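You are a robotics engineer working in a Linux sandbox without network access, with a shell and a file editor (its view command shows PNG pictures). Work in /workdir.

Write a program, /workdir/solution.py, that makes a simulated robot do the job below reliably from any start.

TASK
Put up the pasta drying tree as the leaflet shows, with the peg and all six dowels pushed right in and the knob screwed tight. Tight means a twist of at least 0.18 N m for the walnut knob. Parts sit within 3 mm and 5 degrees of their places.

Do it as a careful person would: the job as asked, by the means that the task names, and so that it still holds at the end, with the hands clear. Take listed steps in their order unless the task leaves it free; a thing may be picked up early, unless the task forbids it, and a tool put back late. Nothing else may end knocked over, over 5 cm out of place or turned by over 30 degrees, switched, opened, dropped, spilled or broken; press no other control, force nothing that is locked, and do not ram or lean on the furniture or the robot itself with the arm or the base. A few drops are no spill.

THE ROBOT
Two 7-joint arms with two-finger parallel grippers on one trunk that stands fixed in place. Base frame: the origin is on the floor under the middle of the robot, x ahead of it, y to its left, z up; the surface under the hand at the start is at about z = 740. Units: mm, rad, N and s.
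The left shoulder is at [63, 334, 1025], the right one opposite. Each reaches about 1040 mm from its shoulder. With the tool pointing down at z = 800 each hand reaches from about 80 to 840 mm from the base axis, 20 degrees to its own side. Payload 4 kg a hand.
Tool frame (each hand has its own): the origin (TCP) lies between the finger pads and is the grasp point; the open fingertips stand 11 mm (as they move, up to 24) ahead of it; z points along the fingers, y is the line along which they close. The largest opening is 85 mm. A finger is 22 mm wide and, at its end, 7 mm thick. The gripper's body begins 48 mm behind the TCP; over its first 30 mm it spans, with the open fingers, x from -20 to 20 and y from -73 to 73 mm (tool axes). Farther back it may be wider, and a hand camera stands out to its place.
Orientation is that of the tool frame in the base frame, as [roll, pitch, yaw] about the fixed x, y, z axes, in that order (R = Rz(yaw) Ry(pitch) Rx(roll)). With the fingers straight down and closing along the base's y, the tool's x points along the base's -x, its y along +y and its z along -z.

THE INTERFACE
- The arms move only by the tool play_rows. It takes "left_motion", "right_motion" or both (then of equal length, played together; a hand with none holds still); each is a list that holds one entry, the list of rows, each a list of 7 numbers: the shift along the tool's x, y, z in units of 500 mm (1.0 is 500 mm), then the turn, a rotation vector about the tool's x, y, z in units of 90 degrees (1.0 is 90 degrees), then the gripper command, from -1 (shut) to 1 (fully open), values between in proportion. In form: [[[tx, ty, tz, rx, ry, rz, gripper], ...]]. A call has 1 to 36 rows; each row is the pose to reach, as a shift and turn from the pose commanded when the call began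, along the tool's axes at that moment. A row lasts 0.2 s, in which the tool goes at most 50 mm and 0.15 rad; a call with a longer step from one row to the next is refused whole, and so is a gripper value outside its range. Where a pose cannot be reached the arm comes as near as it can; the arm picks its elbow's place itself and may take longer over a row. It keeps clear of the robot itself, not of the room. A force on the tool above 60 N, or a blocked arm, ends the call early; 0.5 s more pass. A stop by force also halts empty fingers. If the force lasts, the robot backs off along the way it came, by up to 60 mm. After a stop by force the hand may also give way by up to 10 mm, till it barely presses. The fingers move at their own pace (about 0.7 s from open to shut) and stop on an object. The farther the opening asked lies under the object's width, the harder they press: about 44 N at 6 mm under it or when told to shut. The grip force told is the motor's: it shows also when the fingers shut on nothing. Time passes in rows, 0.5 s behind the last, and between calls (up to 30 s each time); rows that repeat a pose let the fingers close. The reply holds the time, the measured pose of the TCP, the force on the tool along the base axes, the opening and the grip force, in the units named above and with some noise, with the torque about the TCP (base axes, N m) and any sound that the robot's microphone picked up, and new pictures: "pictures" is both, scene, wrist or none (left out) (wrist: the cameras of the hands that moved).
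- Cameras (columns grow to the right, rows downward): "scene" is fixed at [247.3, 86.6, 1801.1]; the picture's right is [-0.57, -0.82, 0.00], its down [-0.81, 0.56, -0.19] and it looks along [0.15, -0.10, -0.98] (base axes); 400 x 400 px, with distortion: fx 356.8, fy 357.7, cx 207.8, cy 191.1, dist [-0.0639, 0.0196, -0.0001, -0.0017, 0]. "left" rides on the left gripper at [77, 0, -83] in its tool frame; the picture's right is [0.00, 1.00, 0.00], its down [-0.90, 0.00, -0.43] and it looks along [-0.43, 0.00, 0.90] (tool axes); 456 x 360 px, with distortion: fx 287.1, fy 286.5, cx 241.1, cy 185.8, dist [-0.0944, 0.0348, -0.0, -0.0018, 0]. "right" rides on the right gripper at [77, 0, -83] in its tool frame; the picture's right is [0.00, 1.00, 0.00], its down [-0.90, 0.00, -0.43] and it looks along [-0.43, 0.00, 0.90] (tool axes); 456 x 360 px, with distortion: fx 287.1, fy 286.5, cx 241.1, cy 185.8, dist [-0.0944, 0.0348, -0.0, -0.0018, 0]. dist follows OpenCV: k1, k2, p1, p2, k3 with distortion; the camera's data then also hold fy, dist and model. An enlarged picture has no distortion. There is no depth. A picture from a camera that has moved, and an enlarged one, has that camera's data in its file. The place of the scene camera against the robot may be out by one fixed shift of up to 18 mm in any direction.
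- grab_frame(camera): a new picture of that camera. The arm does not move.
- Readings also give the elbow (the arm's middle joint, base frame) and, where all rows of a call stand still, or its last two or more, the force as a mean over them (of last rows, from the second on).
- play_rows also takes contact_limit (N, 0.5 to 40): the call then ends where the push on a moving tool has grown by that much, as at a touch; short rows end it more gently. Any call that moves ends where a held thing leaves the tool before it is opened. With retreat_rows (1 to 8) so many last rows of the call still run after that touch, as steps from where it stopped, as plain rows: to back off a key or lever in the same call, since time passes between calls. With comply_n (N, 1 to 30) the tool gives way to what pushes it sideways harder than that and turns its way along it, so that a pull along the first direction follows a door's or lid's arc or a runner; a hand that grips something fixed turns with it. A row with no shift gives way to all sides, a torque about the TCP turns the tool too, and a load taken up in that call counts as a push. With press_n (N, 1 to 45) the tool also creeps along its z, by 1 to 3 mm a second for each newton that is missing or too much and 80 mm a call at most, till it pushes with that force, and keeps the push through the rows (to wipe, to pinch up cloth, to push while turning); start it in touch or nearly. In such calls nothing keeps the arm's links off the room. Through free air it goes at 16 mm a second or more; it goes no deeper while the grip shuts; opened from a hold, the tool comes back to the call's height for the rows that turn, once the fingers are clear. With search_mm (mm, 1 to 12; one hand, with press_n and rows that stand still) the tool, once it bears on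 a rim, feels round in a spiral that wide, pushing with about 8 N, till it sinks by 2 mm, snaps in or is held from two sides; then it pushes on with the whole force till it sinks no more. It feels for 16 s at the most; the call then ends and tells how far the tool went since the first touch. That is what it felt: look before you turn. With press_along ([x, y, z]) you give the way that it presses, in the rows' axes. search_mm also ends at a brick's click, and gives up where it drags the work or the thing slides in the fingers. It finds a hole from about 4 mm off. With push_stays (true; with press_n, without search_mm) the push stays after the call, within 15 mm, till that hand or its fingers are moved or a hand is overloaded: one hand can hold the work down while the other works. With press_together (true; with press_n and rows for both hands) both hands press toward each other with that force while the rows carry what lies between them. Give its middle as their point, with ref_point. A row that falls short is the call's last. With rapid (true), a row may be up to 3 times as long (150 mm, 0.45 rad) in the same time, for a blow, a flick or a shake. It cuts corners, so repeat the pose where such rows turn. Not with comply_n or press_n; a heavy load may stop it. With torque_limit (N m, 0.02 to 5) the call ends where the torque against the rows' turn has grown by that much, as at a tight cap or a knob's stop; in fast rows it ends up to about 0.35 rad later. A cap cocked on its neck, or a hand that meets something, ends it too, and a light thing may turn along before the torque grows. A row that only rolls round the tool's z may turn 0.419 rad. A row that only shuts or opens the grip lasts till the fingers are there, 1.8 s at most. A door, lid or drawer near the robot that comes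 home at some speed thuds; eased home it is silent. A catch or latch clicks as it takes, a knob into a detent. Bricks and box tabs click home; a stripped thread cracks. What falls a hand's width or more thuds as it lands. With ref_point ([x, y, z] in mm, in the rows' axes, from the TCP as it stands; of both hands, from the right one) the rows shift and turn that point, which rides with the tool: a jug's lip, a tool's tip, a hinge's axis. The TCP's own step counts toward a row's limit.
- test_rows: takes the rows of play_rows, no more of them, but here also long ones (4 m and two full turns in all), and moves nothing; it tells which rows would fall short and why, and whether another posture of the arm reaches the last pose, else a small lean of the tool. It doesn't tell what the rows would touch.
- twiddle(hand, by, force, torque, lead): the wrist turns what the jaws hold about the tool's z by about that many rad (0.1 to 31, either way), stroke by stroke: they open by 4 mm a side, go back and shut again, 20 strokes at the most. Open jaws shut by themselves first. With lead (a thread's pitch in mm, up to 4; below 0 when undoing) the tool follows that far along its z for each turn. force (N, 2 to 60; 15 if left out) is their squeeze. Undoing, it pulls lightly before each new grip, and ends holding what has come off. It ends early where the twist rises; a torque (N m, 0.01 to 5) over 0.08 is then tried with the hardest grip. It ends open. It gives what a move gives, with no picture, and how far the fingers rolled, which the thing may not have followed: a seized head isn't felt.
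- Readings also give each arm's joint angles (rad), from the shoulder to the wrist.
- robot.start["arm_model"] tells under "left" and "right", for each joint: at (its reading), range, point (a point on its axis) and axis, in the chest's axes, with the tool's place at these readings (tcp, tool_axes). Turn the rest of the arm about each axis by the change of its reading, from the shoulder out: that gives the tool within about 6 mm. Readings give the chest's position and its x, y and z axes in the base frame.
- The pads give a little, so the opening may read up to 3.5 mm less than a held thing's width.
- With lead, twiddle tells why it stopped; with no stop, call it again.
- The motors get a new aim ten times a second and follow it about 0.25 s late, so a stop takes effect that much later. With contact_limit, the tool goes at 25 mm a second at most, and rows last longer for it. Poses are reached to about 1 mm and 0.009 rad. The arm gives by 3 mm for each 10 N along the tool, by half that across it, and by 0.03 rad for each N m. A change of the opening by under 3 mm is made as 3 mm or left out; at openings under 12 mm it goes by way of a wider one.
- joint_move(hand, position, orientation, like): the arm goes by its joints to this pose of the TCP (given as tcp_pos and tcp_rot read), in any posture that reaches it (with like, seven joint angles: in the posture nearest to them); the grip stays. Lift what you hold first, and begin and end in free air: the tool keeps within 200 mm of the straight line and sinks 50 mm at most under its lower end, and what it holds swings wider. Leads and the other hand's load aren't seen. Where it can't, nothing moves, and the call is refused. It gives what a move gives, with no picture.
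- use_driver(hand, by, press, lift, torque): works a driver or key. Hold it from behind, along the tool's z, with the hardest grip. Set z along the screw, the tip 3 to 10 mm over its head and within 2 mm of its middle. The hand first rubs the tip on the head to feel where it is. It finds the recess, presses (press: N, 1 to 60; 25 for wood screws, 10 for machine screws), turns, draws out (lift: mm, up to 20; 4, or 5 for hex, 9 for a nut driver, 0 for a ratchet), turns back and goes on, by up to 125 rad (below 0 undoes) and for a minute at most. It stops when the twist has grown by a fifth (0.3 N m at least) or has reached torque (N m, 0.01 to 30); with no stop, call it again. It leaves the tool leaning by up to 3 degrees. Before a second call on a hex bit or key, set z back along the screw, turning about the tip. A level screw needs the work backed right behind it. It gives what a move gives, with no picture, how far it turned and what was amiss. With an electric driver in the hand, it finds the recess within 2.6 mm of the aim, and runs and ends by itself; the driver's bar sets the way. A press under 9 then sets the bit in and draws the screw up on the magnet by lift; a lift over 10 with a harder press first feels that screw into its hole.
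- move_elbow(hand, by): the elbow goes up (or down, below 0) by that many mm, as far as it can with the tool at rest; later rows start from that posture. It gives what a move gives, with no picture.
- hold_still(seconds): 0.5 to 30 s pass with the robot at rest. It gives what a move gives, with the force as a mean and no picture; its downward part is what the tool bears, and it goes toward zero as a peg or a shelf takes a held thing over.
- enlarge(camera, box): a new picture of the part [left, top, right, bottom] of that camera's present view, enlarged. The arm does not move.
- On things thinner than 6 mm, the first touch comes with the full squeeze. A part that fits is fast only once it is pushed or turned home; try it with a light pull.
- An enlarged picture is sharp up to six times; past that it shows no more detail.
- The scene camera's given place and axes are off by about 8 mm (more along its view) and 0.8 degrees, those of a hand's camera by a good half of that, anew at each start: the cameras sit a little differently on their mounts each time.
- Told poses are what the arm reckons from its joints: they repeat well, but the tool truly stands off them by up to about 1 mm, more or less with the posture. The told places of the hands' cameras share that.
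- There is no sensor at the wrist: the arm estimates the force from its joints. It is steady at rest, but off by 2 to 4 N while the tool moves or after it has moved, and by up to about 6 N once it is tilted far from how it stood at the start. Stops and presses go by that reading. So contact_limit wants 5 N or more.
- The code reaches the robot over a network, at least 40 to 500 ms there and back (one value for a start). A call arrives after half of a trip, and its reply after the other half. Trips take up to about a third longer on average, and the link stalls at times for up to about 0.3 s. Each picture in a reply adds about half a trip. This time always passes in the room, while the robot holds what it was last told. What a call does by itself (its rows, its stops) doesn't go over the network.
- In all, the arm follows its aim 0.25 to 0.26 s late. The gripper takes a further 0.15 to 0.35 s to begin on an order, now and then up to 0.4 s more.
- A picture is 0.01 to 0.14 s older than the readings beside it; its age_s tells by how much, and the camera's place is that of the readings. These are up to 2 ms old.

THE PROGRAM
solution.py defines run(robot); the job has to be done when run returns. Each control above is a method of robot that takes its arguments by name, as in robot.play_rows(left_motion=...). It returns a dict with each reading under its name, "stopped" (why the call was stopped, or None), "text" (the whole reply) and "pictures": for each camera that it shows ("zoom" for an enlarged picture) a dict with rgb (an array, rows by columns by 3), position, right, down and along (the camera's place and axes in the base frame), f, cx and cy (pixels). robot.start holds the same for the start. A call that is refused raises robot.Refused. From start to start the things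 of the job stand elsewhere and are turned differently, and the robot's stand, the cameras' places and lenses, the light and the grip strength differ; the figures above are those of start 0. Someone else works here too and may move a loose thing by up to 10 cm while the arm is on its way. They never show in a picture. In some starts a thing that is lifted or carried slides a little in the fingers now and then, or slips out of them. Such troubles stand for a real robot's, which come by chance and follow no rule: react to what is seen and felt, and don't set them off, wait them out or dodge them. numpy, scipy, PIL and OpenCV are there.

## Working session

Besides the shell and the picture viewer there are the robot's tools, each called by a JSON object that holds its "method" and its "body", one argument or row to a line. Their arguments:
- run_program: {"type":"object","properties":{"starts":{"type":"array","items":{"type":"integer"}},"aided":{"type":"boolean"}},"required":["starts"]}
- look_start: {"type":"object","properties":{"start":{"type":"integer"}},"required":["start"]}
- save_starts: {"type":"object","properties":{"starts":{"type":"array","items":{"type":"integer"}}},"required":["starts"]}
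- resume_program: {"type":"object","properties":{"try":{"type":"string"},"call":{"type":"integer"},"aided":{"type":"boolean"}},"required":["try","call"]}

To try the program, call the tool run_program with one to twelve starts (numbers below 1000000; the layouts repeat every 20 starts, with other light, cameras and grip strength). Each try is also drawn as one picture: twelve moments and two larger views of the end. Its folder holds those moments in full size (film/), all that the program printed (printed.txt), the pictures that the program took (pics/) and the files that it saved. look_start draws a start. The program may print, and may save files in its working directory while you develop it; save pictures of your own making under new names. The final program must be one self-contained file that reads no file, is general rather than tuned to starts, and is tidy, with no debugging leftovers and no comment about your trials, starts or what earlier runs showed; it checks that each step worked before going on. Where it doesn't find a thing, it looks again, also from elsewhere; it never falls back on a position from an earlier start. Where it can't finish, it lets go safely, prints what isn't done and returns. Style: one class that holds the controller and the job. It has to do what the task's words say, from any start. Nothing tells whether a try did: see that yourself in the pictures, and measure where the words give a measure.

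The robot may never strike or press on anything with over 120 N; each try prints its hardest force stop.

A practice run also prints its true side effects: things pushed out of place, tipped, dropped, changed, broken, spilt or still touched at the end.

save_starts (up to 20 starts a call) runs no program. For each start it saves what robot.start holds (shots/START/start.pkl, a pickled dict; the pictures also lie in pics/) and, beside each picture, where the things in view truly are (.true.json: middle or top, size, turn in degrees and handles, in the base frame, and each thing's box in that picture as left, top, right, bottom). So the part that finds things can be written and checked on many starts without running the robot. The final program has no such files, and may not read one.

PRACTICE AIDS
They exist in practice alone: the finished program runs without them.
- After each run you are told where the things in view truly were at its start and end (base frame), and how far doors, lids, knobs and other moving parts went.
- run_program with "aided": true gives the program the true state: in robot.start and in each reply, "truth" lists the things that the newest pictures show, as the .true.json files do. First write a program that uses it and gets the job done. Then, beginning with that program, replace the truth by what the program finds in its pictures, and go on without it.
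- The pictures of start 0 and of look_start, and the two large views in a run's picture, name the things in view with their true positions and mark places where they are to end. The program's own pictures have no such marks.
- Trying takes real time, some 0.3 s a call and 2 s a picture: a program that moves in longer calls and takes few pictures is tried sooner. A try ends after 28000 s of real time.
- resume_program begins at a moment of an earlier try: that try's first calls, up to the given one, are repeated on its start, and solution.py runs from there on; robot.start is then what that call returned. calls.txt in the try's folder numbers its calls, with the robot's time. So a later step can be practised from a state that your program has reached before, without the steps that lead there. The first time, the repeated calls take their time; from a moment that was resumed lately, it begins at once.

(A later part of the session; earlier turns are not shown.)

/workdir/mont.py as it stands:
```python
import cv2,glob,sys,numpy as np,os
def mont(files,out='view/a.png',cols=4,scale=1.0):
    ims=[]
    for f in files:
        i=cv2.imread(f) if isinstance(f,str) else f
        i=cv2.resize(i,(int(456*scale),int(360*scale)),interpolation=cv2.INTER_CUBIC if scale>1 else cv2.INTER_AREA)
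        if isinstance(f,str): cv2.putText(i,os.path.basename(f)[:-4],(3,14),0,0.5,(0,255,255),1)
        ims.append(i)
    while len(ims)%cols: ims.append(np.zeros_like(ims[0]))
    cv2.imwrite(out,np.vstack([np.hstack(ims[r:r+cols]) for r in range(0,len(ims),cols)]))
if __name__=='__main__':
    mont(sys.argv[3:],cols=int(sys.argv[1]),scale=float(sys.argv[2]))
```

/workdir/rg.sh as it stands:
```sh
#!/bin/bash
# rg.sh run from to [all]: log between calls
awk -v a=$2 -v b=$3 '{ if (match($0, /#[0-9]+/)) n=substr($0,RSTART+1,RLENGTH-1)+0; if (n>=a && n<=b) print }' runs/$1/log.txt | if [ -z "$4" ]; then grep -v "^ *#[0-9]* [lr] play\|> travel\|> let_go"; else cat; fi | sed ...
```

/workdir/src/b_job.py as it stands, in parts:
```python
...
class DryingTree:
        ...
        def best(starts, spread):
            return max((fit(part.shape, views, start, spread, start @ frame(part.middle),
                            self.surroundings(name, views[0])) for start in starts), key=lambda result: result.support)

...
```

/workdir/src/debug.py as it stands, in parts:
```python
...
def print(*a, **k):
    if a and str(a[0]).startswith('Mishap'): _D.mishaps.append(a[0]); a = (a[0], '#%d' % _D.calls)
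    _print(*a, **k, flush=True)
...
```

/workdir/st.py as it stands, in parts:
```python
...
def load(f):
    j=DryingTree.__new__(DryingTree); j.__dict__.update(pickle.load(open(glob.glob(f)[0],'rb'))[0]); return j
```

{"method": "run_program", "body": {
  "starts": [20,21,22,23,24,25,26,27,28,29,30,31]
}}

```text
start 20: the program ran to its end; ended at 1358 s after 535 calls; force stops 0; side effects: none; picture: runs/034_start20/film.png
truly, at the start (base frame, mm): marble foot middle [521.0, -22.0, 773.0], turned -9.0 degrees; beech post middle [633.0, -284.0, 751.0], turned 9.0 degrees; walnut peg middle [473.0, -151.0, 748.0], turned -90.0 degrees; walnut head middle [390.0, -310.0, 753.0], turned 130.0 degrees; beech dowel middle [351.0, 300.0, 761.0], turned 5.0 degrees; beech dowel middle [354.0, 266.0, 761.0], turned 5.0 degrees; beech dowel middle [357.0, 233.0, 761.0], turned 5.0 degrees; beech dowel middle [360.0, 199.0, 761.0], turned 5.0 degrees; beech dowel middle [363.0, 165.0, 761.0], turned 5.0 degrees; beech dowel middle [365.0, 131.0, 761.0], turned 5.0 degrees; walnut knob middle [381.0, -102.0, 754.0], turned -141.0 degrees; dowel rest middle [358.0, 215.0, 750.0], turned -85.0 degrees
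truly, at the end (base frame, mm): marble foot middle [523.0, -12.0, 773.0], turned 77.0 degrees; beech post middle [523.0, -12.0, 880.0], turned -103.0 degrees; walnut peg middle [531.0, -14.0, 787.0], turned 77.0 degrees; walnut head middle [523.0, -12.0, 969.0], turned -44.0 degrees; beech dowel middle [500.0, 70.0, 969.0], turned 106.0 degrees; beech dowel middle [582.0, 51.0, 969.0], turned 47.0 degrees; beech dowel middle [606.0, -32.0, 969.0], turned -13.0 degrees; beech dowel middle [547.0, -94.0, 969.0], turned -74.0 degrees; beech dowel middle [464.0, -73.0, 969.0], turned -134.0 degrees; beech dowel middle [440.0, 7.0, 968.0], turned 167.0 degrees; walnut knob middle [523.0, -12.0, 996.0], turned -82.0 degrees; dowel rest middle [358.0, 217.0, 750.0], turned -85.0 degrees
calls 534 t 1357.8 tree ['foot', 'post', 'peg', 'head', 'knob', 'dowel 6', 'dowel 5', 'dowel 4', 'dowel 3', 'dowel 2', 'dowel 1']

start 21: the program ran to its end; ended at 1595 s after 698 calls; force stops 0; side effects: none; picture: runs/034_start21/film.png
truly, at the start (base frame, mm): marble foot middle [450.0, 19.0, 773.0], turned -92.0 degrees; beech post middle [615.0, -192.0, 751.0], turned 8.0 degrees; walnut peg middle [291.0, -19.0, 748.0], turned 21.0 degrees; walnut head middle [340.0, -276.0, 753.0], turned 167.0 degrees; beech dowel middle [587.0, 406.0, 761.0], turned -38.0 degrees; beech dowel middle [567.0, 379.0, 761.0], turned -38.0 degrees; beech dowel middle [546.0, 352.0, 761.0], turned -38.0 degrees; beech dowel middle [525.0, 325.0, 761.0], turned -38.0 degrees; beech dowel middle [504.0, 299.0, 761.0], turned -38.0 degrees; beech dowel middle [483.0, 272.0, 761.0], turned -38.0 degrees; walnut knob middle [470.0, -128.0, 754.0], turned -101.0 degrees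; dowel rest middle [535.0, 338.0, 750.0], turned -128.0 degrees
truly, at the end (base frame, mm): marble foot middle [453.0, 24.0, 773.0], turned -103.0 degrees; beech post middle [453.0, 24.0, 880.0], turned -103.0 degrees; walnut peg middle [461.0, 22.0, 787.0], turned 77.0 degrees; walnut head middle [453.0, 24.0, 969.0], turned -43.0 degrees; beech dowel middle [429.0, 106.0, 970.0], turned -74.0 degrees; beech dowel middle [512.0, 85.0, 970.0], turned -134.0 degrees; beech dowel middle [536.0, 5.0, 969.0], turned 167.0 degrees; beech dowel middle [477.0, -57.0, 969.0], turned 107.0 degrees; beech dowel middle [396.0, -39.0, 969.0], turned 48.0 degrees; beech dowel middle [370.0, 45.0, 970.0], turned 166.0 degrees; walnut knob middle [453.0, 24.0, 996.0], turned 38.0 degrees
calls 689 t 1595.3 tree ['foot', 'post', 'peg', 'head', 'knob', 'dowel 2', 'dowel 1', 'dowel 3', 'dowel 4', 'dowel 5', 'dowel 6']
Mishap: the knob has left the fingers. #176 #689

start 22: the program ran to its end; ended at 1745 s after 760 calls; force stops 0; side effects: none; picture: runs/034_start22/film.png
truly, at the start (base frame, mm): marble foot middle [380.0, -53.0, 773.0], turned -166.0 degrees; beech post middle [417.0, -358.0, 751.0], turned 22.0 degrees; walnut peg middle [447.0, -201.0, 748.0], turned 34.0 degrees; walnut head middle [614.0, -59.0, 753.0], turned -110.0 degrees; beech dowel middle [567.0, 282.0, 761.0], turned -25.0 degrees; beech dowel middle [552.0, 251.0, 761.0], turned -25.0 degrees; beech dowel middle [538.0, 221.0, 761.0], turned -25.0 degrees; beech dowel middle [523.0, 190.0, 761.0], turned -25.0 degrees; beech dowel middle [508.0, 159.0, 761.0], turned -25.0 degrees; beech dowel middle [494.0, 129.0, 761.0], turned -25.0 degrees; walnut knob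 middle [547.0, -317.0, 754.0], turned 54.0 degrees; dowel rest middle [530.0, 205.0, 750.0], turned -115.0 degrees; leaflet middle [821.0, -126.0, 873.0], turned -79.0 degrees
truly, at the end (base frame, mm): marble foot middle [383.0, -49.0, 773.0], turned -103.0 degrees; beech post middle [383.0, -49.0, 880.0], turned -103.0 degrees; walnut peg middle [389.0, -51.0, 787.0], turned 78.0 degrees; walnut head middle [383.0, -49.0, 969.0], turned -103.0 degrees; beech dowel middle [359.0, 32.0, 970.0], turned -74.0 degrees; beech dowel middle [441.0, 12.0, 970.0], turned -134.0 degrees; beech dowel middle [465.0, -69.0, 970.0], turned 166.0 degrees; beech dowel middle [408.0, -130.0, 970.0], turned 108.0 degrees; beech dowel middle [325.0, -114.0, 968.0], turned 49.0 degrees; beech dowel middle [300.0, -30.0, 969.0], turned -13.0 degrees; walnut knob middle [383.0, -49.0, 996.0], turned -175.0 degrees
calls 756 t 1745.2 tree ['foot', 'post', 'peg', 'head', 'knob', 'dowel 3', 'dowel 4', 'dowel 1', 'dowel 5', 'dowel 6', 'dowel 2']
Mishap: the head could not be taken. #168
Mishap: the dowel 4 does not go right in. #446 #756

start 23: the program ran to its end; ended at 1409 s after 562 calls; force stops 0; side effects: none; picture: runs/034_start23/film.png
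truly, at the start (base frame, mm): marble foot middle [429.0, 51.0, 773.0], turned 89.0 degrees; beech post middle [699.0, -193.0, 751.0], turned -1.0 degrees; walnut peg middle [420.0, -281.0, 748.0], turned 51.0 degrees; walnut head middle [577.0, -56.0, 753.0], turned 122.0 degrees; beech dowel middle [502.0, 347.0, 761.0], turned 7.0 degrees; beech dowel middle [506.0, 313.0, 761.0], turned 7.0 degrees; beech dowel middle [510.0, 279.0, 761.0], turned 7.0 degrees; beech dowel middle [514.0, 245.0, 761.0], turned 7.0 degrees; beech dowel middle [518.0, 212.0, 761.0], turned 7.0 degrees; beech dowel middle [522.0, 178.0, 761.0], turned 7.0 degrees; walnut knob middle [496.0, -162.0, 754.0], turned -93.0 degrees; dowel rest middle [512.0, 262.0, 750.0], turned -83.0 degrees
truly, at the end (base frame, mm): marble foot middle [432.0, -18.0, 773.0], turned 75.0 degrees; beech post middle [432.0, -17.0, 880.0], turned -105.0 degrees; walnut peg middle [439.0, -20.0, 787.0], turned 75.0 degrees; walnut head middle [431.0, -17.0, 969.0], turned 135.0 degrees; beech dowel middle [409.0, 65.0, 970.0], turned 106.0 degrees; beech dowel middle [491.0, 43.0, 970.0], turned 46.0 degrees; beech dowel middle [513.0, -41.0, 970.0], turned -16.0 degrees; beech dowel middle [452.0, -100.0, 970.0], turned 104.0 degrees; beech dowel middle [371.0, -77.0, 968.0], turned 45.0 degrees; beech dowel middle [349.0, 5.0, 969.0], turned -16.0 degrees; walnut knob middle [432.0, -17.0, 996.0], turned -61.0 degrees
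calls 559 t 1409.1 tree ['foot', 'post', 'peg', 'head', 'knob', 'dowel 5', 'dowel 1', 'dowel 3', 'dowel 2', 'dowel 6', 'dowel 4']

start 24: the program ran to its end; ended at 1757 s after 690 calls; force stops 0; side effects: none; picture: runs/034_start24/film.png
truly, at the start (base frame, mm): marble foot middle [549.0, 26.0, 773.0], turned 160.0 degrees; beech post middle [524.0, -268.0, 751.0], turned -12.0 degrees; walnut peg middle [337.0, -82.0, 748.0], turned 43.0 degrees; walnut head middle [331.0, 50.0, 753.0], turned -43.0 degrees; beech dowel middle [486.0, 436.0, 761.0], turned 18.0 degrees; beech dowel middle [497.0, 404.0, 761.0], turned 18.0 degrees; beech dowel middle [508.0, 371.0, 761.0], turned 18.0 degrees; beech dowel middle [518.0, 339.0, 761.0], turned 18.0 degrees; beech dowel middle [529.0, 307.0, 761.0], turned 18.0 degrees; beech dowel middle [540.0, 275.0, 761.0], turned 18.0 degrees; walnut knob middle [651.0, -123.0, 754.0], turned 111.0 degrees; dowel rest middle [513.0, 355.0, 750.0], turned -72.0 degrees
truly, at the end (base frame, mm): marble foot middle [532.0, -38.0, 773.0], turned -103.0 degrees; beech post middle [532.0, -38.0, 880.0], turned -104.0 degrees; walnut peg middle [541.0, -40.0, 787.0], turned 76.0 degrees; walnut head middle [533.0, -38.0, 969.0], turned -164.0 degrees; beech dowel middle [592.0, 23.0, 970.0], turned 45.0 degrees; beech dowel middle [615.0, -59.0, 970.0], turned -14.0 degrees; beech dowel middle [509.0, 44.0, 970.0], turned 106.0 degrees; beech dowel middle [556.0, -119.0, 970.0], turned -74.0 degrees; beech dowel middle [450.0, -17.0, 967.0], turned -14.0 degrees; beech dowel middle [473.0, -99.0, 967.0], turned 46.0 degrees; walnut knob middle [532.0, -38.0, 996.0], turned 29.0 degrees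; dowel rest middle [513.0, 356.0, 750.0], turned -72.0 degrees
calls 687 t 1756.9 tree ['foot', 'post', 'peg', 'head', 'knob', 'dowel 3', 'dowel 4', 'dowel 1', 'dowel 6', 'dowel 2', 'dowel 5']
Mishap: the head is not where it was. #358 #687

start 25: the program ran to its end; ended at 1869 s after 677 calls; force stops 0; side effects: none; picture: runs/034_start25/film.png
truly, at the start (base frame, mm): marble foot middle [517.0, -3.0, 773.0], turned 126.0 degrees; beech post middle [507.0, -325.0, 751.0], turned 3.0 degrees; walnut peg middle [406.0, -285.0, 748.0], turned 40.0 degrees; walnut head middle [343.0, 76.0, 753.0], turned -75.0 degrees; beech dowel middle [405.0, 332.0, 761.0], turned -13.0 degrees; beech dowel middle [398.0, 299.0, 761.0], turned -13.0 degrees; beech dowel middle [390.0, 266.0, 761.0], turned -13.0 degrees; beech dowel middle [382.0, 232.0, 761.0], turned -13.0 degrees; beech dowel middle [374.0, 199.0, 761.0], turned -13.0 degrees; beech dowel middle [366.0, 166.0, 761.0], turned -13.0 degrees; walnut knob middle [666.0, -338.0, 754.0], turned -67.0 degrees; dowel rest middle [386.0, 248.0, 750.0], turned -103.0 degrees; leaflet middle [847.0, -114.0, 873.0], turned -81.0 degrees
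truly, at the end (base frame, mm): marble foot middle [520.0, 4.0, 773.0], turned 76.0 degrees; beech post middle [520.0, 4.0, 880.0], turned -104.0 degrees; walnut peg middle [527.0, 2.0, 787.0], turned 76.0 degrees; walnut head middle [520.0, 4.0, 969.0], turned 76.0 degrees; beech dowel middle [497.0, 86.0, 970.0], turned 106.0 degrees; beech dowel middle [578.0, 66.0, 969.0], turned 47.0 degrees; beech dowel middle [603.0, -16.0, 970.0], turned -14.0 degrees; beech dowel middle [545.0, -78.0, 967.0], turned -73.0 degrees; beech dowel middle [463.0, -59.0, 969.0], turned -132.0 degrees; beech dowel middle [437.0, 24.0, 969.0], turned 166.0 degrees; walnut knob middle [520.0, 4.0, 996.0], turned 109.0 degrees; dowel rest middle [386.0, 249.0, 750.0], turned -103.0 degrees
calls 677 t 1868.9 tree ['foot', 'post', 'peg', 'head', 'knob', 'dowel 6', 'dowel 2', 'dowel 3', 'dowel 1', 'dowel 5', 'dowel 4']
Mishap: the foot's cross hole does not look towards the right hand. #84
Mishap: the hands were stopped: stopped in row 6 (right hand): the arm was blocked; the commanded pose is now the measured one. #466 #677

start 26: the program ran to its end; ended at 1471 s after 588 calls; force stops 0; side effects: none; picture: runs/034_start26/film.png
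truly, at the start (base frame, mm): marble foot middle [698.0, -56.0, 773.0], turned 46.0 degrees; beech post middle [640.0, -306.0, 751.0], turned -1.0 degrees; walnut peg middle [458.0, -311.0, 748.0], turned -97.0 degrees; walnut head middle [485.0, -19.0, 753.0], turned -54.0 degrees; beech dowel middle [579.0, 328.0, 761.0], turned -30.0 degrees; beech dowel middle [562.0, 299.0, 761.0], turned -30.0 degrees; beech dowel middle [545.0, 269.0, 761.0], turned -30.0 degrees; beech dowel middle [528.0, 240.0, 761.0], turned -30.0 degrees; beech dowel middle [511.0, 210.0, 761.0], turned -30.0 degrees; beech dowel middle [494.0, 181.0, 761.0], turned -30.0 degrees; walnut knob middle [770.0, -274.0, 754.0], turned -166.0 degrees; dowel rest middle [536.0, 254.0, 750.0], turned -120.0 degrees
truly, at the end (base frame, mm): marble foot middle [505.0, -34.0, 773.0], turned 76.0 degrees; beech post middle [505.0, -35.0, 880.0], turned -104.0 degrees; walnut peg middle [513.0, -36.0, 787.0], turned 76.0 degrees; walnut head middle [505.0, -34.0, 969.0], turned -44.0 degrees; beech dowel middle [482.0, 47.0, 969.0], turned -74.0 degrees; beech dowel middle [564.0, 27.0, 971.0], turned -134.0 degrees; beech dowel middle [588.0, -55.0, 969.0], turned 166.0 degrees; beech dowel middle [530.0, -116.0, 969.0], turned 107.0 degrees; beech dowel middle [447.0, -96.0, 968.0], turned 47.0 degrees; beech dowel middle [423.0, -14.0, 969.0], turned 166.0 degrees; walnut knob middle [505.0, -35.0, 996.0], turned 146.0 degrees
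calls 583 t 1471.4 tree ['foot', 'post', 'peg', 'head', 'knob', 'dowel 3', 'dowel 1', 'dowel 2', 'dowel 4', 'dowel 5', 'dowel 6']

start 27: the program ran to its end; ended at 1258 s after 545 calls; force stops 0; side effects: none; picture: runs/034_start27/film.png
truly, at the start (base frame, mm): marble foot middle [507.0, 45.0, 773.0], turned 124.0 degrees; beech post middle [582.0, -229.0, 751.0], turned -18.0 degrees; walnut peg middle [331.0, -193.0, 748.0], turned 178.0 degrees; walnut head middle [393.0, -126.0, 753.0], turned 175.0 degrees; beech dowel middle [601.0, 411.0, 761.0], turned -36.0 degrees; beech dowel middle [581.0, 384.0, 761.0], turned -36.0 degrees; beech dowel middle [561.0, 356.0, 761.0], turned -36.0 degrees; beech dowel middle [541.0, 329.0, 761.0], turned -36.0 degrees; beech dowel middle [521.0, 301.0, 761.0], turned -36.0 degrees; beech dowel middle [501.0, 274.0, 761.0], turned -36.0 degrees; walnut knob middle [404.0, -261.0, 754.0], turned -126.0 degrees; dowel rest middle [551.0, 342.0, 750.0], turned -126.0 degrees
truly, at the end (base frame, mm): marble foot middle [486.0, 40.0, 773.0], turned -103.0 degrees; beech post middle [486.0, 40.0, 880.0], turned -103.0 degrees; walnut peg middle [493.0, 38.0, 787.0], turned 77.0 degrees; walnut head middle [486.0, 40.0, 969.0], turned -104.0 degrees; beech dowel middle [462.0, 122.0, 970.0], turned -74.0 degrees; beech dowel middle [544.0, 102.0, 969.0], turned -133.0 degrees; beech dowel middle [568.0, 19.0, 970.0], turned 166.0 degrees; beech dowel middle [509.0, -42.0, 969.0], turned 106.0 degrees; beech dowel middle [428.0, -22.0, 969.0], turned 47.0 degrees; beech dowel middle [403.0, 60.0, 970.0], turned -14.0 degrees; walnut knob middle [486.0, 40.0, 996.0], turned -83.0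 degrees
calls 539 t 1258.4 tree ['foot', 'post', 'peg', 'head', 'knob', 'dowel 1', 'dowel 2', 'dowel 3', 'dowel 4', 'dowel 6', 'dowel 5']

start 28: the program ran to its end; ended at 1558 s after 598 calls; force stops 0; side effects: none; picture: runs/034_start28/film.png
truly, at the start (base frame, mm): marble foot middle [461.0, -30.0, 773.0], turned 129.0 degrees; beech post middle [587.0, -284.0, 751.0], turned -10.0 degrees; walnut peg middle [463.0, -177.0, 748.0], turned -90.0 degrees; walnut head middle [359.0, -387.0, 753.0], turned 56.0 degrees; beech dowel middle [457.0, 335.0, 761.0], turned 25.0 degrees; beech dowel middle [472.0, 304.0, 761.0], turned 25.0 degrees; beech dowel middle [486.0, 273.0, 761.0], turned 25.0 degrees; beech dowel middle [500.0, 242.0, 761.0], turned 25.0 degrees; beech dowel middle [514.0, 211.0, 761.0], turned 25.0 degrees; beech dowel middle [529.0, 181.0, 761.0], turned 25.0 degrees; walnut knob middle [477.0, -320.0, 754.0], turned -123.0 degrees; dowel rest middle [493.0, 257.0, 750.0], turned -65.0 degrees; leaflet middle [850.0, -15.0, 873.0], turned -96.0 degrees
truly, at the end (base frame, mm): marble foot middle [460.0, -25.0, 773.0], turned -104.0 degrees; beech post middle [460.0, -25.0, 880.0], turned -104.0 degrees; walnut peg middle [467.0, -27.0, 787.0], turned 76.0 degrees; walnut head middle [460.0, -25.0, 969.0], turned 136.0 degrees; beech dowel middle [437.0, 56.0, 970.0], turned 106.0 degrees; beech dowel middle [519.0, 36.0, 970.0], turned 46.0 degrees; beech dowel middle [542.0, -46.0, 970.0], turned 166.0 degrees; beech dowel middle [483.0, -107.0, 969.0], turned 106.0 degrees; beech dowel middle [400.0, -86.0, 969.0], turned 45.0 degrees; beech dowel middle [378.0, -5.0, 969.0], turned -14.0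 degrees; walnut knob middle [460.0, -25.0, 996.0], turned -150.0 degrees
calls 593 t 1558.1 tree ['foot', 'post', 'peg', 'head', 'knob', 'dowel 5', 'dowel 4', 'dowel 1', 'dowel 2', 'dowel 3', 'dowel 6']
Mishap: the post has left the fingers. #80 #593

start 29: the program ran to its end; ended at 1494 s after 618 calls; force stops 0; side effects: none; picture: runs/034_start29/film.png
truly, at the start (base frame, mm): marble foot middle [483.0, 67.0, 773.0], turned -111.0 degrees; beech post middle [612.0, -272.0, 751.0], turned 1.0 degrees; walnut peg middle [338.0, -9.0, 748.0], turned -42.0 degrees; walnut head middle [539.0, -298.0, 753.0], turned 153.0 degrees; beech dowel middle [478.0, 418.0, 761.0], turned 6.0 degrees; beech dowel middle [482.0, 384.0, 761.0], turned 6.0 degrees; beech dowel middle [485.0, 350.0, 761.0], turned 6.0 degrees; beech dowel middle [489.0, 317.0, 761.0], turned 6.0 degrees; beech dowel middle [493.0, 283.0, 761.0], turned 6.0 degrees; beech dowel middle [497.0, 249.0, 761.0], turned 6.0 degrees; walnut knob middle [539.0, -429.0, 754.0], turned -29.0 degrees; dowel rest middle [487.0, 333.0, 750.0], turned -84.0 degrees; leaflet middle [783.0, 120.0, 873.0], turned -98.0 degrees
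truly, at the end (base frame, mm): marble foot middle [519.0, 10.0, 773.0], turned -104.0 degrees; beech post middle [519.0, 9.0, 880.0], turned -104.0 degrees; walnut peg middle [526.0, 8.0, 787.0], turned 77.0 degrees; walnut head middle [519.0, 9.0, 969.0], turned 76.0 degrees; beech dowel middle [496.0, 91.0, 970.0], turned 106.0 degrees; beech dowel middle [577.0, 72.0, 970.0], turned 48.0 degrees; beech dowel middle [602.0, -9.0, 969.0], turned -13.0 degrees; beech dowel middle [543.0, -72.0, 970.0], turned -74.0 degrees; beech dowel middle [592.0, 176.0, 745.0], turned 134.0 degrees; beech dowel middle [437.0, 29.0, 969.0], turned 166.0 degrees; walnut knob middle [519.0, 9.0, 996.0], turned 53.0 degrees; dowel rest middle [487.0, 334.0, 750.0], turned -84.0 degrees
calls 618 t 1493.8 tree ['foot', 'post', 'peg', 'head', 'knob', 'dowel 3', 'dowel 1', 'dowel 2', 'dowel 4', 'dowel 5', 'dowel 6']
Mishap: the foot is not where it was seen. #30
Mishap: the dowel 1 is not where it was. #322 #618

start 30: the program ran to its end; ended at 1196 s after 476 calls; force stops 0; side effects: none; picture: runs/034_start30/film.png
truly, at the start (base frame, mm): marble foot middle [484.0, 18.0, 773.0], turned -78.0 degrees; beech post middle [664.0, -264.0, 751.0], turned 9.0 degrees; walnut peg middle [572.0, -205.0, 748.0], turned -124.0 degrees; walnut head middle [388.0, -232.0, 753.0], turned 42.0 degrees; beech dowel middle [466.0, 357.0, 761.0], turned -3.0 degrees; beech dowel middle [464.0, 323.0, 761.0], turned -3.0 degrees; beech dowel middle [462.0, 289.0, 761.0], turned -3.0 degrees; beech dowel middle [460.0, 255.0, 761.0], turned -3.0 degrees; beech dowel middle [458.0, 221.0, 761.0], turned -3.0 degrees; beech dowel middle [456.0, 187.0, 761.0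], turned -3.0 degrees; walnut knob middle [567.0, -373.0, 754.0], turned 71.0 degrees; dowel rest middle [461.0, 271.0, 750.0], turned -93.0 degrees; leaflet middle [857.0, 129.0, 873.0], turned -74.0 degrees
truly, at the end (base frame, mm): marble foot middle [487.0, -35.0, 773.0], turned -103.0 degrees; beech post middle [487.0, -35.0, 880.0], turned -103.0 degrees; walnut peg middle [494.0, -37.0, 787.0], turned 77.0 degrees; walnut head middle [487.0, -36.0, 969.0], turned 76.0 degrees; beech dowel middle [463.0, 46.0, 969.0], turned 106.0 degrees; beech dowel middle [546.0, 25.0, 970.0], turned 46.0 degrees; beech dowel middle [570.0, -56.0, 970.0], turned -14.0 degrees; beech dowel middle [510.0, -117.0, 970.0], turned -74.0 degrees; beech dowel middle [428.0, -97.0, 969.0], turned -134.0 degrees; beech dowel middle [405.0, -15.0, 969.0], turned 166.0 degrees; walnut knob middle [487.0, -35.0, 996.0], turned 95.0 degrees; dowel rest middle [461.0, 272.0, 750.0], turned -93.0 degrees
calls 476 t 1195.6 tree ['foot', 'post', 'peg', 'head', 'knob', 'dowel 4', 'dowel 3', 'dowel 2', 'dowel 1', 'dowel 6', 'dowel 5']

start 31: the program ran to its end; ended at 1671 s after 694 calls; force stops 0; side effects: none; picture: runs/034_start31/film.png
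truly, at the start (base frame, mm): marble foot middle [500.0, -39.0, 773.0], turned 36.0 degrees; beech post middle [517.0, -282.0, 751.0], turned -13.0 degrees; walnut peg middle [315.0, -171.0, 748.0], turned 131.0 degrees; walnut head middle [420.0, -463.0, 753.0], turned -82.0 degrees; beech dowel middle [464.0, 297.0, 761.0], turned 32.0 degrees; beech dowel middle [482.0, 268.0, 761.0], turned 32.0 degrees; beech dowel middle [500.0, 239.0, 761.0], turned 32.0 degrees; beech dowel middle [518.0, 210.0, 761.0], turned 32.0 degrees; beech dowel middle [536.0, 181.0, 761.0], turned 32.0 degrees; beech dowel middle [554.0, 152.0, 761.0], turned 32.0 degrees; walnut knob middle [365.0, -317.0, 754.0], turned -31.0 degrees; dowel rest middle [509.0, 224.0, 750.0], turned -58.0 degrees; leaflet middle [829.0, 36.0, 873.0], turned -94.0 degrees
truly, at the end (base frame, mm): marble foot middle [506.0, -39.0, 773.0], turned 76.0 degrees; beech post middle [506.0, -40.0, 880.0], turned -104.0 degrees; walnut peg middle [513.0, -41.0, 787.0], turned 76.0 degrees; walnut head middle [506.0, -39.0, 969.0], turned -164.0 degrees; beech dowel middle [483.0, 43.0, 970.0], turned 105.0 degrees; beech dowel middle [565.0, 23.0, 969.0], turned 47.0 degrees; beech dowel middle [589.0, -60.0, 970.0], turned -14.0 degrees; beech dowel middle [529.0, -121.0, 970.0], turned 106.0 degrees; beech dowel middle [448.0, -102.0, 969.0], turned 47.0 degrees; beech dowel middle [423.0, -20.0, 967.0], turned -13.0 degrees; walnut knob middle [506.0, -40.0, 996.0], turned 2.0 degrees
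calls 691 t 1671.1 tree ['foot', 'post', 'peg', 'head', 'knob', 'dowel 6', 'dowel 1', 'dowel 3', 'dowel 2', 'dowel 5', 'dowel 4']
Mishap: the hands were stopped: stopped in row 6 (right hand): the arm was blocked; the commanded pose is now the measured one. #233
Mishap: the dowel 3 does not go right in. #460 #691
```

```bash
cd /workdir; cat dry_034.txt | cut -c1-150 | grep -v " OK " ; ls runs/034_start24 | grep -v "^o\|^state"; ls runs/034_start24/film; for s in 20 21 22 23 24 25 26 27 28 29 30 31; do echo $s $(grep "depth peg" runs/034_start$s/log.txt | awk '{print $3}'); done
```

```text
calls.txt
film
film.png
log.txt
pics
printed.txt
solution.py
00_0s.png
01_57s.png
02_108s.png
03_156s.png
04_248s.png
05_357s.png
06_552s.png
07_823s.png
08_1132s.png
09_1333s.png
10_1558s.png
11_1757s.png
20 39.2 39.3
21 39.2 39.6
22 41.5 39.8
23 39.9 39.7
24 40.0 39.7
25 39.4 39.6
26 40.0 39.3
27 40.0 39.7
28 38.4 38.8 38.9 38.9 39.4
29 40.2 39.7
30 39.8 38.9
31 41.2 39.1
```

```bash
cd /workdir && W=190 ./rg.sh 034_start29 280 350 all
```

```text
#280 r play [516.3, 6.3, 995.1] F[0.7, -0.9, -0.2] T[0.25, 0.2, 0.04] op 84.8/0 {'contact_limit': 8.0}
#281 r play [516.2, 6.4, 995.4] F[0.7, -0.8, 0.9] T[0.28, 0.24, 0.01] op 58.0/35 
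#282 r play [515.8, 6.2, 995.3] F[1.2, -0.3, 0.1] T[0.23, 0.05, -0.09] op 58.0/35 
> let_go(right) #282
#283 r play [516.1, 6.3, 995.3] F[0.5, -0.6, -0.1] T[0.08, 0.15, -0.11] op 74.4/0 
#284 r play [515.8, 5.8, 1040.4] F[0.9, -0.3, 0.5] T[-0.04, 0.22, -0.02] op 74.4/0 
> brace([ 14.5 -25.1  13. ]) #284
#285 r play [515.5, 5.8, 1040.5] F[0.4, -0.3, -0.4] T[0.11, 0.24, -0.01] op 85.3/0 
> travel(right, [ 530.5  -50.5 1034.3]) #285
fit #289 head True score 0.85 at [516.1   6.8 969.5] moved [0.9 0.8 0.1] rot [-0.   0.2  0. ]
#290 r play [530.6, -50.2, 1034.4] F[1.3, -2.2, 1.7] T[0.2, 0.28, -0.05] op 14.8/0 
#291 r play [530.6, -49.8, 1006.8] F[2.3, -2.4, 1.4] T[0.18, 0.49, 0.19] op 14.8/0 
#292 r play [530.9, -46.6, 979.4] F[0.6, -1.7, 1.4] T[0.18, 0.27, -0.04] op 14.8/0 {'contact_limit': 6.0}
> start_dowel(dowel 1) #292
> bring(left, dowel 1, 8) #292
> pick(left, dowel 1, .., ..) #292
#293 l play [453.7, 230.2, 1058.6] F[-0.8, -1.8, 0.4] T[0.19, -0.32, 0.09] op 20.3/0 
> travel(left, [523.9 278.4 834.6]) #293
fit #296 dowel 1 True score 0.47 at [493.4 281.  760.9] moved [-0.5  9.8 -0. ] rot [ 0.  -0.  -2.6]
fit #296 dowel 1 True score 0.92 at [493.1 283.  760.8] moved [-0.  -0.5 -0.1] rot [ 0.  -0.   1.9]
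#297 l play [522.4, 287.0, 819.6] F[0.0, -2.0, -1.4] T[0.15, -0.14, -0.3] op 15.6/0 
#298 l play [524.4, 287.1, 773.9] F[-1.2, -1.0, -1.2] T[0.05, -0.18, -0.17] op 15.6/0 {'contact_limit': 8.0}
fit #300 dowel 1 True score 0.88 at [493.  283.  760.7] moved [-0.1 -0.  -0.1] rot [-0.  0.  0.]
#301 l play [523.3, 286.8, 774.3] F[-0.9, 0.9, -0.2] T[-0.09, -0.24, 0.05] op 15.6/0 
#302 l play [523.0, 285.8, 774.4] F[1.0, -1.1, -0.8] T[0.27, 0.1, -0.19] op 9.9/35 
#303 l play [522.9, 286.5, 804.5] F[-0.8, 0.0, -0.8] T[-0.04, -0.34, -0.17] op 9.9/34 
> travel(left, [475.9 158.7 983.2]) #303
> line_up(..) #304
#305 l play [479.3, 143.8, 983.6] F[-0.8, -0.7, 1.1] T[0.05, -0.34, -0.13] op 9.6/35 
fit #307 dowel 1 True score 0.44 at [487.6 113.8 970.1] moved [ 1.5 -0.5  0.4] rot [-0.3 -0.1  0.4]
fit #307 dowel 1 False score 0.33 at [487.6 113.8 970.1] moved [0. 0. 0.] rot [ 0. -0.  0.]
fit #307 head True score 0.80 at [516.    6.6 969.6] moved [-0.2 -0.2  0.1] rot [-0.   0.   0.2]
#308 l play [479.2, 145.0, 983.6] F[0.8, -1.3, 0.3] T[0.22, -0.17, -0.14] op 9.6/35 
#309 l play [485.7, 117.2, 983.3] F[-1.4, -1.1, 1.4] T[0.1, -0.26, 0.18] op 9.6/35 {'contact_limit': 6.0}
#310 l play [486.5, 116.1, 983.6] F[-2.9, 4.4, 0.0] T[0.15, -0.28, 0.05] op 9.6/35 {'press_n': 7.0, 'press_together': 1.0, 'ref_point': [0.0, 0.0, 0.0]}
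squeeze 7 span 168.0 L [486.5 116.1 983.6] R [531.3 -45.8 979.5] FL [-2.9  4.4  0. ] FR [ 2.7 -7.4  1.2]
depth dowel 1 21.6
> squeeze_in(.., 21.567402392747475, 14, 20.939999999999998) #310
#311 l play [487.5, 115.5, 983.8] F[-5.4, 12.0, 1.7] T[0.15, -0.35, 0.03] op 9.6/35 {'press_n': 14.0, 'press_together': 1.0, 'ref_point': [0.0, 0.0, 0.0]}
squeeze 14 span 167.4 L [487.5 115.5 983.8] R [532.5 -45.7 979.6] FL [-5.4 12.   1.7] FR [  4.1 -13.3   2.5]
#312 l play [485.2, 117.3, 983.0] F[-1.5, -0.3, 0.1] T[-0.1, -0.3, 0.15] op 9.6/36 {'press_n': 1.0, 'press_together': 1.0, 'ref_point': [0.0, 0.0, 0.0]}
squeeze 1 span 170.5 L [485.2 117.3 983. ] R [531.2 -46.9 979.8] FL [-1.5 -0.3  0.1] FR [ 0.7 -1.9  1.7]
> let_go(left) #312
#313 l play [485.1, 117.3, 983.1] F[-0.8, -1.3, 0.0] T[0.01, -0.37, 0.09] op 25.5/0  heard: thud
#314 l play [479.6, 141.5, 1020.1] F[-0.9, -0.7, 0.3] T[0.18, -0.34, 0.13] op 25.5/0 
> finish_dowel() #314
fit #316 head True score 0.82 at [516.4   6.7 969.6] moved [ 0.4  0.1 -0. ] rot [-0.  -0.   0.3]
fit #316 dowel 1 True score 0.43 at [489.9  98.4 969.3] moved [-3.8  9.8 -0.3] rot [-0.2 -0.1  0.9]
depth dowel 1 8.5
> push_by_end(..) #316
> dowel_end(..) #316
#317 l play [522.8, 153.8, 1019.1] F[-0.8, -1.0, 0.3] T[-0.03, -0.5, -0.02] op 25.5/0 
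#320 l play [435.9, 130.0, 1020.2] F[0.4, -2.4, 0.4] T[0.54, -0.31, -0.07] op 25.5/0 
fit #322 dowel 1 False score 0.27 at [489.9  98.4 969.3] moved [0. 0. 0.] rot [ 0. -0.  0.]
!! the dowel 1 is not where it was
Mishap: the dowel 1 is not where it was. #322
> take_stock() #322
> free_hands() #322
#323 r play [531.0, -46.6, 979.9] F[0.2, -1.8, 0.6] T[0.22, 0.22, -0.03] op 30.7/0 
#324 r play [532.7, -53.6, 1034.3] F[1.3, -3.1, 0.8] T[0.24, 0.33, 0.07] op 30.7/0 {'contact_limit': 25.0}
#325 l play [436.1, 129.8, 1110.5] F[-1.2, -0.8, 0.1] T[0.02, -0.53, -0.05] op 25.5/0 
> travel(left, [ 290.  420. 1130.]) #325
#327 r play [532.2, -53.7, 1109.2] F[0.9, -1.6, 0.3] T[0.19, 0.33, -0.05] op 30.7/0 
> travel(right, [ 290. -440. 1130.]) #327
> find_tree() #328
#329 r play [290.0, -439.9, 1129.5] F[0.8, -0.6, 0.5] T[0.0, 0.19, 0.02] op 85.3/0 
> travel(right, [ 500.  -20. 1110.]) #329
> travel(right, [ 450.  -60. 1110.]) #332
> travel(right, [ 290. -440. 1130.]) #337
> survey() #338
> search(left, ..) #338
#339 l play [290.3, 419.9, 1130.1] F[-1.1, -1.4, 0.7] T[0.04, -0.31, -0.09] op 85.3/0 
> travel(left, [ 480.  330. 1110.]) #339
seen #342 {'dowel 2': [489.0, 313.0, 771.0], 'dowel 4': [485.0, 347.0, 761.0], 'dowel 5': [481.0, 381.0, 761.0], 'dowel 6': [475.0, 415.0, 761.0], 'rest': [489.0, 333.0, 750.0]}
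> study(left, ..) #342
#343 l play [480.3, 329.7, 1110.0] F[-1.3, -0.4, 0.5] T[-0.04, -0.26, 0.0] op 85.3/0 
> travel(left, [543.3 303.6 929. ]) #343
#345 l play [542.6, 304.0, 929.4] F[-0.2, -0.9, -1.4] T[0.02, -0.25, -0.03] op 85.3/0 
#348 l play [479.2, 367.2, 928.7] F[-1.3, -1.0, -0.9] T[0.23, -0.51, -0.17] op 85.3/0 
```

```bash
cd /workdir && W=170 ./rg.sh 034_start29 350 420 | head -60; ls runs/034_start29/o3*; python3 mont.py 2 0.75 runs/034_start29/o300.jpg runs/034_start29/o307.jpg runs/034_start29/o316.jpg runs/034_start29/o322.jpg
```

```text
settled #353 dowel 2 score 0.92 at [489.2 316.8 761.2] axis [ 0.99  0.11 -0.  ]
settled #353 dowel 2 score 0.87 at [485.3 350.6 761.3] axis [ 0.99  0.11 -0.  ]
settled #358 dowel 5 score 0.90 at [485.4 350.7 760.2] axis [0.99 0.11 0.  ]
settled #358 dowel 5 score 0.90 at [481.5 384.6 760.3] axis [0.99 0.11 0.  ]
settled #358 dowel 5 score 0.91 at [477.6 418.5 760.5] axis [0.99 0.11 0.  ]
seen #367 {}
> study(left, ..) #367
> search(right, ..) #368
> search(left, ..) #368
> search(right, ..) #368
> fit_dowel() #368
> turn_tree([ 14.5 -25.1  13. ]) #368
> brace([ 14.5 -25.1  13. ]) #368
fit #371 head True score 0.84 at [516.1   6.7 969.5] moved [-0.3  0.3  0.5] rot [ 0.   0.1 -0. ]
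> finish_dowel() #374
fit #377 head True score 0.81 at [516.3   6.8 969.3] moved [ 0.2  0.1 -0.2] rot [ 0.  -0.   0.2]
fit #377 dowel 1 True score 0.52 at [493.   86.9 969.4] moved [  3.1 -11.6   0.2] rot [0.2 0.1 0.3]
depth dowel 1 20.5
> fit_dowel() #379
> turn_tree([29. -0. 13.]) #379
fit #384 head True score 0.85 at [516.4   6.7 969.2] moved [ 0.1 -0.2 -0.1] rot [-0.  -0.1 -0.2]
> hold_tree(right, [516.4   6.6 995.4], 58) #384
> brace([29. -0. 13.]) #390
fit #395 head True score 0.86 at [517.2   7.6 969.5] moved [0.2 0.1 0.4] rot [ 0.1 -0.   0.6]
> start_dowel(dowel 2) #398
> bring(left, dowel 2, 8) #398
> pick(left, dowel 2, .., ..) #398
fit #402 dowel 2 True score 0.90 at [489.1 316.9 760.9] moved [-0.   0.1 -0.3] rot [ 0.  -0.  -0.1]
fit #402 dowel 2 True score 0.90 at [489.2 316.9 760.7] moved [ 0.  -0.  -0.2] rot [ 0. -0.  0.]
fit #406 dowel 2 True score 0.85 at [489.1 316.7 760.6] moved [-0.  -0.3 -0.1] rot [ 0. -0.  0.]
> line_up(..) #409
fit #412 dowel 2 True score 0.87 at [487.7 115.  969.6] moved [-0.  -0.1 -0.2] rot [0.3 0.1 0.1]
fit #412 head True score 0.86 at [517.1   7.4 969.5] moved [-0.1 -0.3 -0. ] rot [-0.1 -0.   0.2]
squeeze 7 span 182.4 L [484.1 128.5 982.7] R [532.2 -47.4 979.2] FL [-3.1  5.   0.9] FR [ 2.5 -8.2  2.1]
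depth dowel 2 9.4
> squeeze_in(.., 9.362019763037253, 14, 21.0) #415
squeeze 14 span 182.0 L [485.3 128.1 982.5] R [533.2 -47.5 979.4] FL [-6.  11.7  2.3] FR [  3.6 -14.3   2.8]
squeeze 18 span 180.1 L [485.1 126.3 982. ] R [533.2 -47.3 979.5] FL [-5.3 14.6  2.9] FR [  3.9 -18.1   3.5]
squeeze 21 span 174.9 L [485.6 123.4 982. ] R [532.  -45.2 979.7] FL [-4.3 16.8  0.5] FR [  4.8 -20.2   4. ]
squeeze 21 span 169.1 L [486.4 120.  982.4] R [531.  -43.1 980.2] FL [-4.2 16.5 -0.7] FR [  4.4 -22.2   4.4]
squeeze 21 span 168.4 L [486.8 119.8 982.4] R [531.5 -42.6 980.2] FL [-4.5 17.9 -0.3] FR [  4.6 -23.4   6.5]
runs/034_start29/o300.jpg
runs/034_start29/o307.jpg
runs/034_start29/o316.jpg
runs/034_start29/o322.jpg
runs/034_start29/o347.jpg
runs/034_start29/o350.jpg
runs/034_start29/o353.jpg
runs/034_start29/o358.jpg
runs/034_start29/o361.jpg
runs/034_start29/o364.jpg
runs/034_start29/o371.jpg
runs/034_start29/o377.jpg
runs/034_start29/o384.jpg
runs/034_start29/o395.jpg
```

View /workdir/view/a.png

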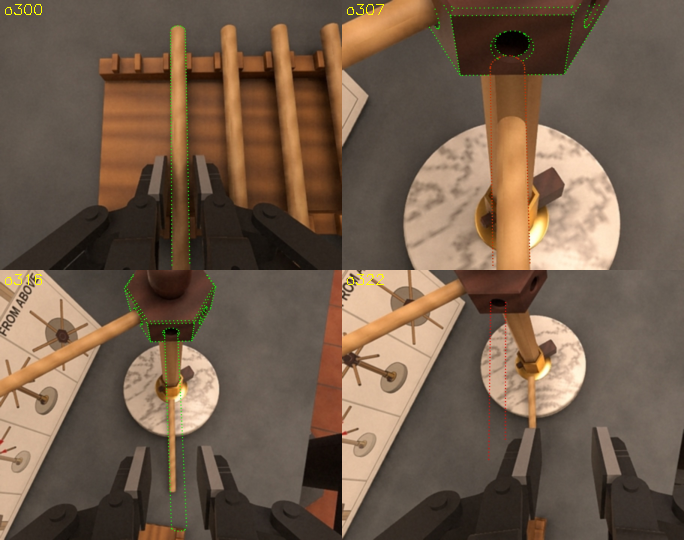

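```bash
cd /workdir && cat > sc.py <<'E'
import re,sys,glob,collections,numpy as np
S=collections.defaultdict(list)
for f in sorted(glob.glob(sys.argv[1]+'/log.txt')):
    stack=[]; best={}
    for l in open(f):
        d=(len(l)-len(l.lstrip()))//2; t=l.strip(); stack=stack[:d]
        m=re.match(r'> (\w+)\(',t)
        if m: stack.append(m.group(1))
        m=re.match(r'fit #(\d+) (\w+).* (True|False) score ([\d.]+)',t)
        if m:
            k=(stack[-1] if stack else '',m.group(2),m.group(1)); best[k]=max(best.get(k,0),float(m.group(4)))
    for (c,n,call),s in best.items(): S[c,n].append((s,f.split('/')[1][9:]+'#'+call))
for k,v in sorted(S.items()):
    v.sort(); a=np.array([x[0] for x in v]); print(k,len(a),'med %.2f'%np.median(a),' '.join('%.2f(%s)'%x for x in v[:5]))
E
python3 sc.py 'runs/034_*'; python3 -c "
import json,glob;print(json.load(open(glob.glob('shots/3/pics/*scene.true.json')[0]))['things'][:3])"
```

```text
('brace', 'head') 77 med 0.84 0.74(28#284) 0.74(28#383) 0.75(28#557) 0.78(28#434) 0.79(27#382)
('dowel_end', 'dowel') 39 med 0.95 0.27(29#322) 0.73(31#510) 0.74(24#482) 0.91(21#567) 0.93(21#475)
('finish_dowel', 'dowel') 114 med 0.89 0.25(22#524) 0.43(29#316) 0.45(26#324) 0.52(29#377) 0.58(24#476)
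('finish_dowel', 'head') 114 med 0.70 0.59(30#324) 0.60(21#633) 0.60(30#470) 0.61(27#364) 0.61(27#416)
('fit_knob', 'head') 11 med 0.84 0.68(28#268) 0.70(31#166) 0.81(26#220) 0.81(27#189) 0.83(20#193)
('fit_knob', 'knob') 11 med 0.76 0.69(28#268) 0.73(25#262) 0.74(31#166) 0.75(23#179) 0.76(20#193)
('hold_post', 'foot') 10 med 0.89 0.84(30#106) 0.86(25#186) 0.87(24#110) 0.87(27#111) 0.88(29#153)
('let_go', 'head') 1 med 0.85 0.85(21#276)
('let_go', 'knob') 1 med 0.78 0.78(21#276)
('line_up', 'dowel') 82 med 0.90 0.44(29#307) 0.75(26#507) 0.78(21#315) 0.78(25#296) 0.78(27#452)
('line_up', 'foot') 27 med 0.89 0.67(29#159) 0.68(28#192) 0.68(31#102) 0.69(25#192) 0.70(20#123)
('line_up', 'head') 107 med 0.81 0.69(27#151) 0.70(23#143) 0.71(31#132) 0.72(21#548) 0.74(28#233)
('line_up', 'knob') 13 med 0.82 0.72(30#167) 0.74(23#168) 0.76(21#265) 0.79(25#251) 0.79(27#175)
('line_up', 'peg') 13 med 0.63 0.57(31#102) 0.59(28#192) 0.60(25#192) 0.60(26#151) 0.60(27#117)
('line_up', 'post') 26 med 0.79 0.71(25#227) 0.72(23#143) 0.74(26#182) 0.74(28#233) 0.75(25#163)
('peg_depth', 'foot') 12 med 0.86 0.78(31#118) 0.81(28#218) 0.85(23#128) 0.86(25#210) 0.86(26#168)
('peg_depth', 'peg') 12 med 0.77 0.56(22#109) 0.62(31#118) 0.67(28#218) 0.73(29#176) 0.75(26#168)
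('pick', 'dowel') 147 med 0.91 0.38(24#628) 0.47(24#636) 0.57(24#214) 0.73(25#553) 0.77(25#426)
('pick', 'foot') 25 med 0.94 0.14(25#42) 0.22(25#47) 0.89(28#42) 0.90(25#59) 0.91(25#55)
('pick', 'head') 33 med 0.79 0.19(22#132) 0.19(22#140) 0.19(22#148) 0.20(22#115) 0.20(22#124)
('pick', 'knob') 32 med 0.71 0.48(28#246) 0.53(29#204) 0.56(31#144) 0.58(31#148) 0.62(25#239)
('pick', 'peg') 28 med 0.81 0.65(26#135) 0.66(28#174) 0.70(31#80) 0.70(31#84) 0.71(27#100)
('pick', 'post') 26 med 0.94 0.89(23#70) 0.90(30#70) 0.90(31#56) 0.91(28#71) 0.91(28#75)
('push_in', 'foot') 27 med 0.81 0.73(28#203) 0.73(28#206) 0.74(25#197) 0.76(28#197) 0.76(28#200)
('push_in', 'head') 12 med 0.79 0.72(31#137) 0.75(27#156) 0.76(21#155) 0.76(23#148) 0.76(26#187)
('push_in', 'peg') 15 med 0.56 0.48(31#107) 0.51(26#156) 0.55(21#122) 0.55(24#121) 0.55(25#197)
('push_in', 'post') 24 med 0.79 0.67(23#148) 0.68(31#72) 0.72(29#116) 0.74(28#238) 0.76(25#232)
('travel', 'foot') 2 med 0.91 0.90(28#186) 0.91(20#117)
('turn_tree', 'head') 72 med 0.75 0.19(24#358) 0.59(31#596) 0.63(31#645) 0.65(25#580) 0.66(31#550)
[{'name': 'marble foot', 'centre': [429.0, 50.0, 773.0], 'size': [160.0, 160.0, 66.0], 'yaw': 89.0, 'tilt': 0, 'foot_top_z': [740.0, 806.0], 'box': [215, 187, 274, 233]}, {'name': 'beech post', 'centre': [698.0, -193.0, 751.0], 'size': [25.0, 22.0, 228.0], 'yaw': -1.0, 'tilt': 90, 'foot_top_z': [740.0, 762.0], 'box': [149, 140, 165, 182]}, {'name': 'walnut peg', 'centre': [420.0, -281.0, 748.0], 'size': [16.0, 62.0, 16.0], 'yaw': 51.0, 'tilt': 0, 'foot_top_z': [740.0, 756.0], 'box': [232, 139, 248, 149]}]
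```

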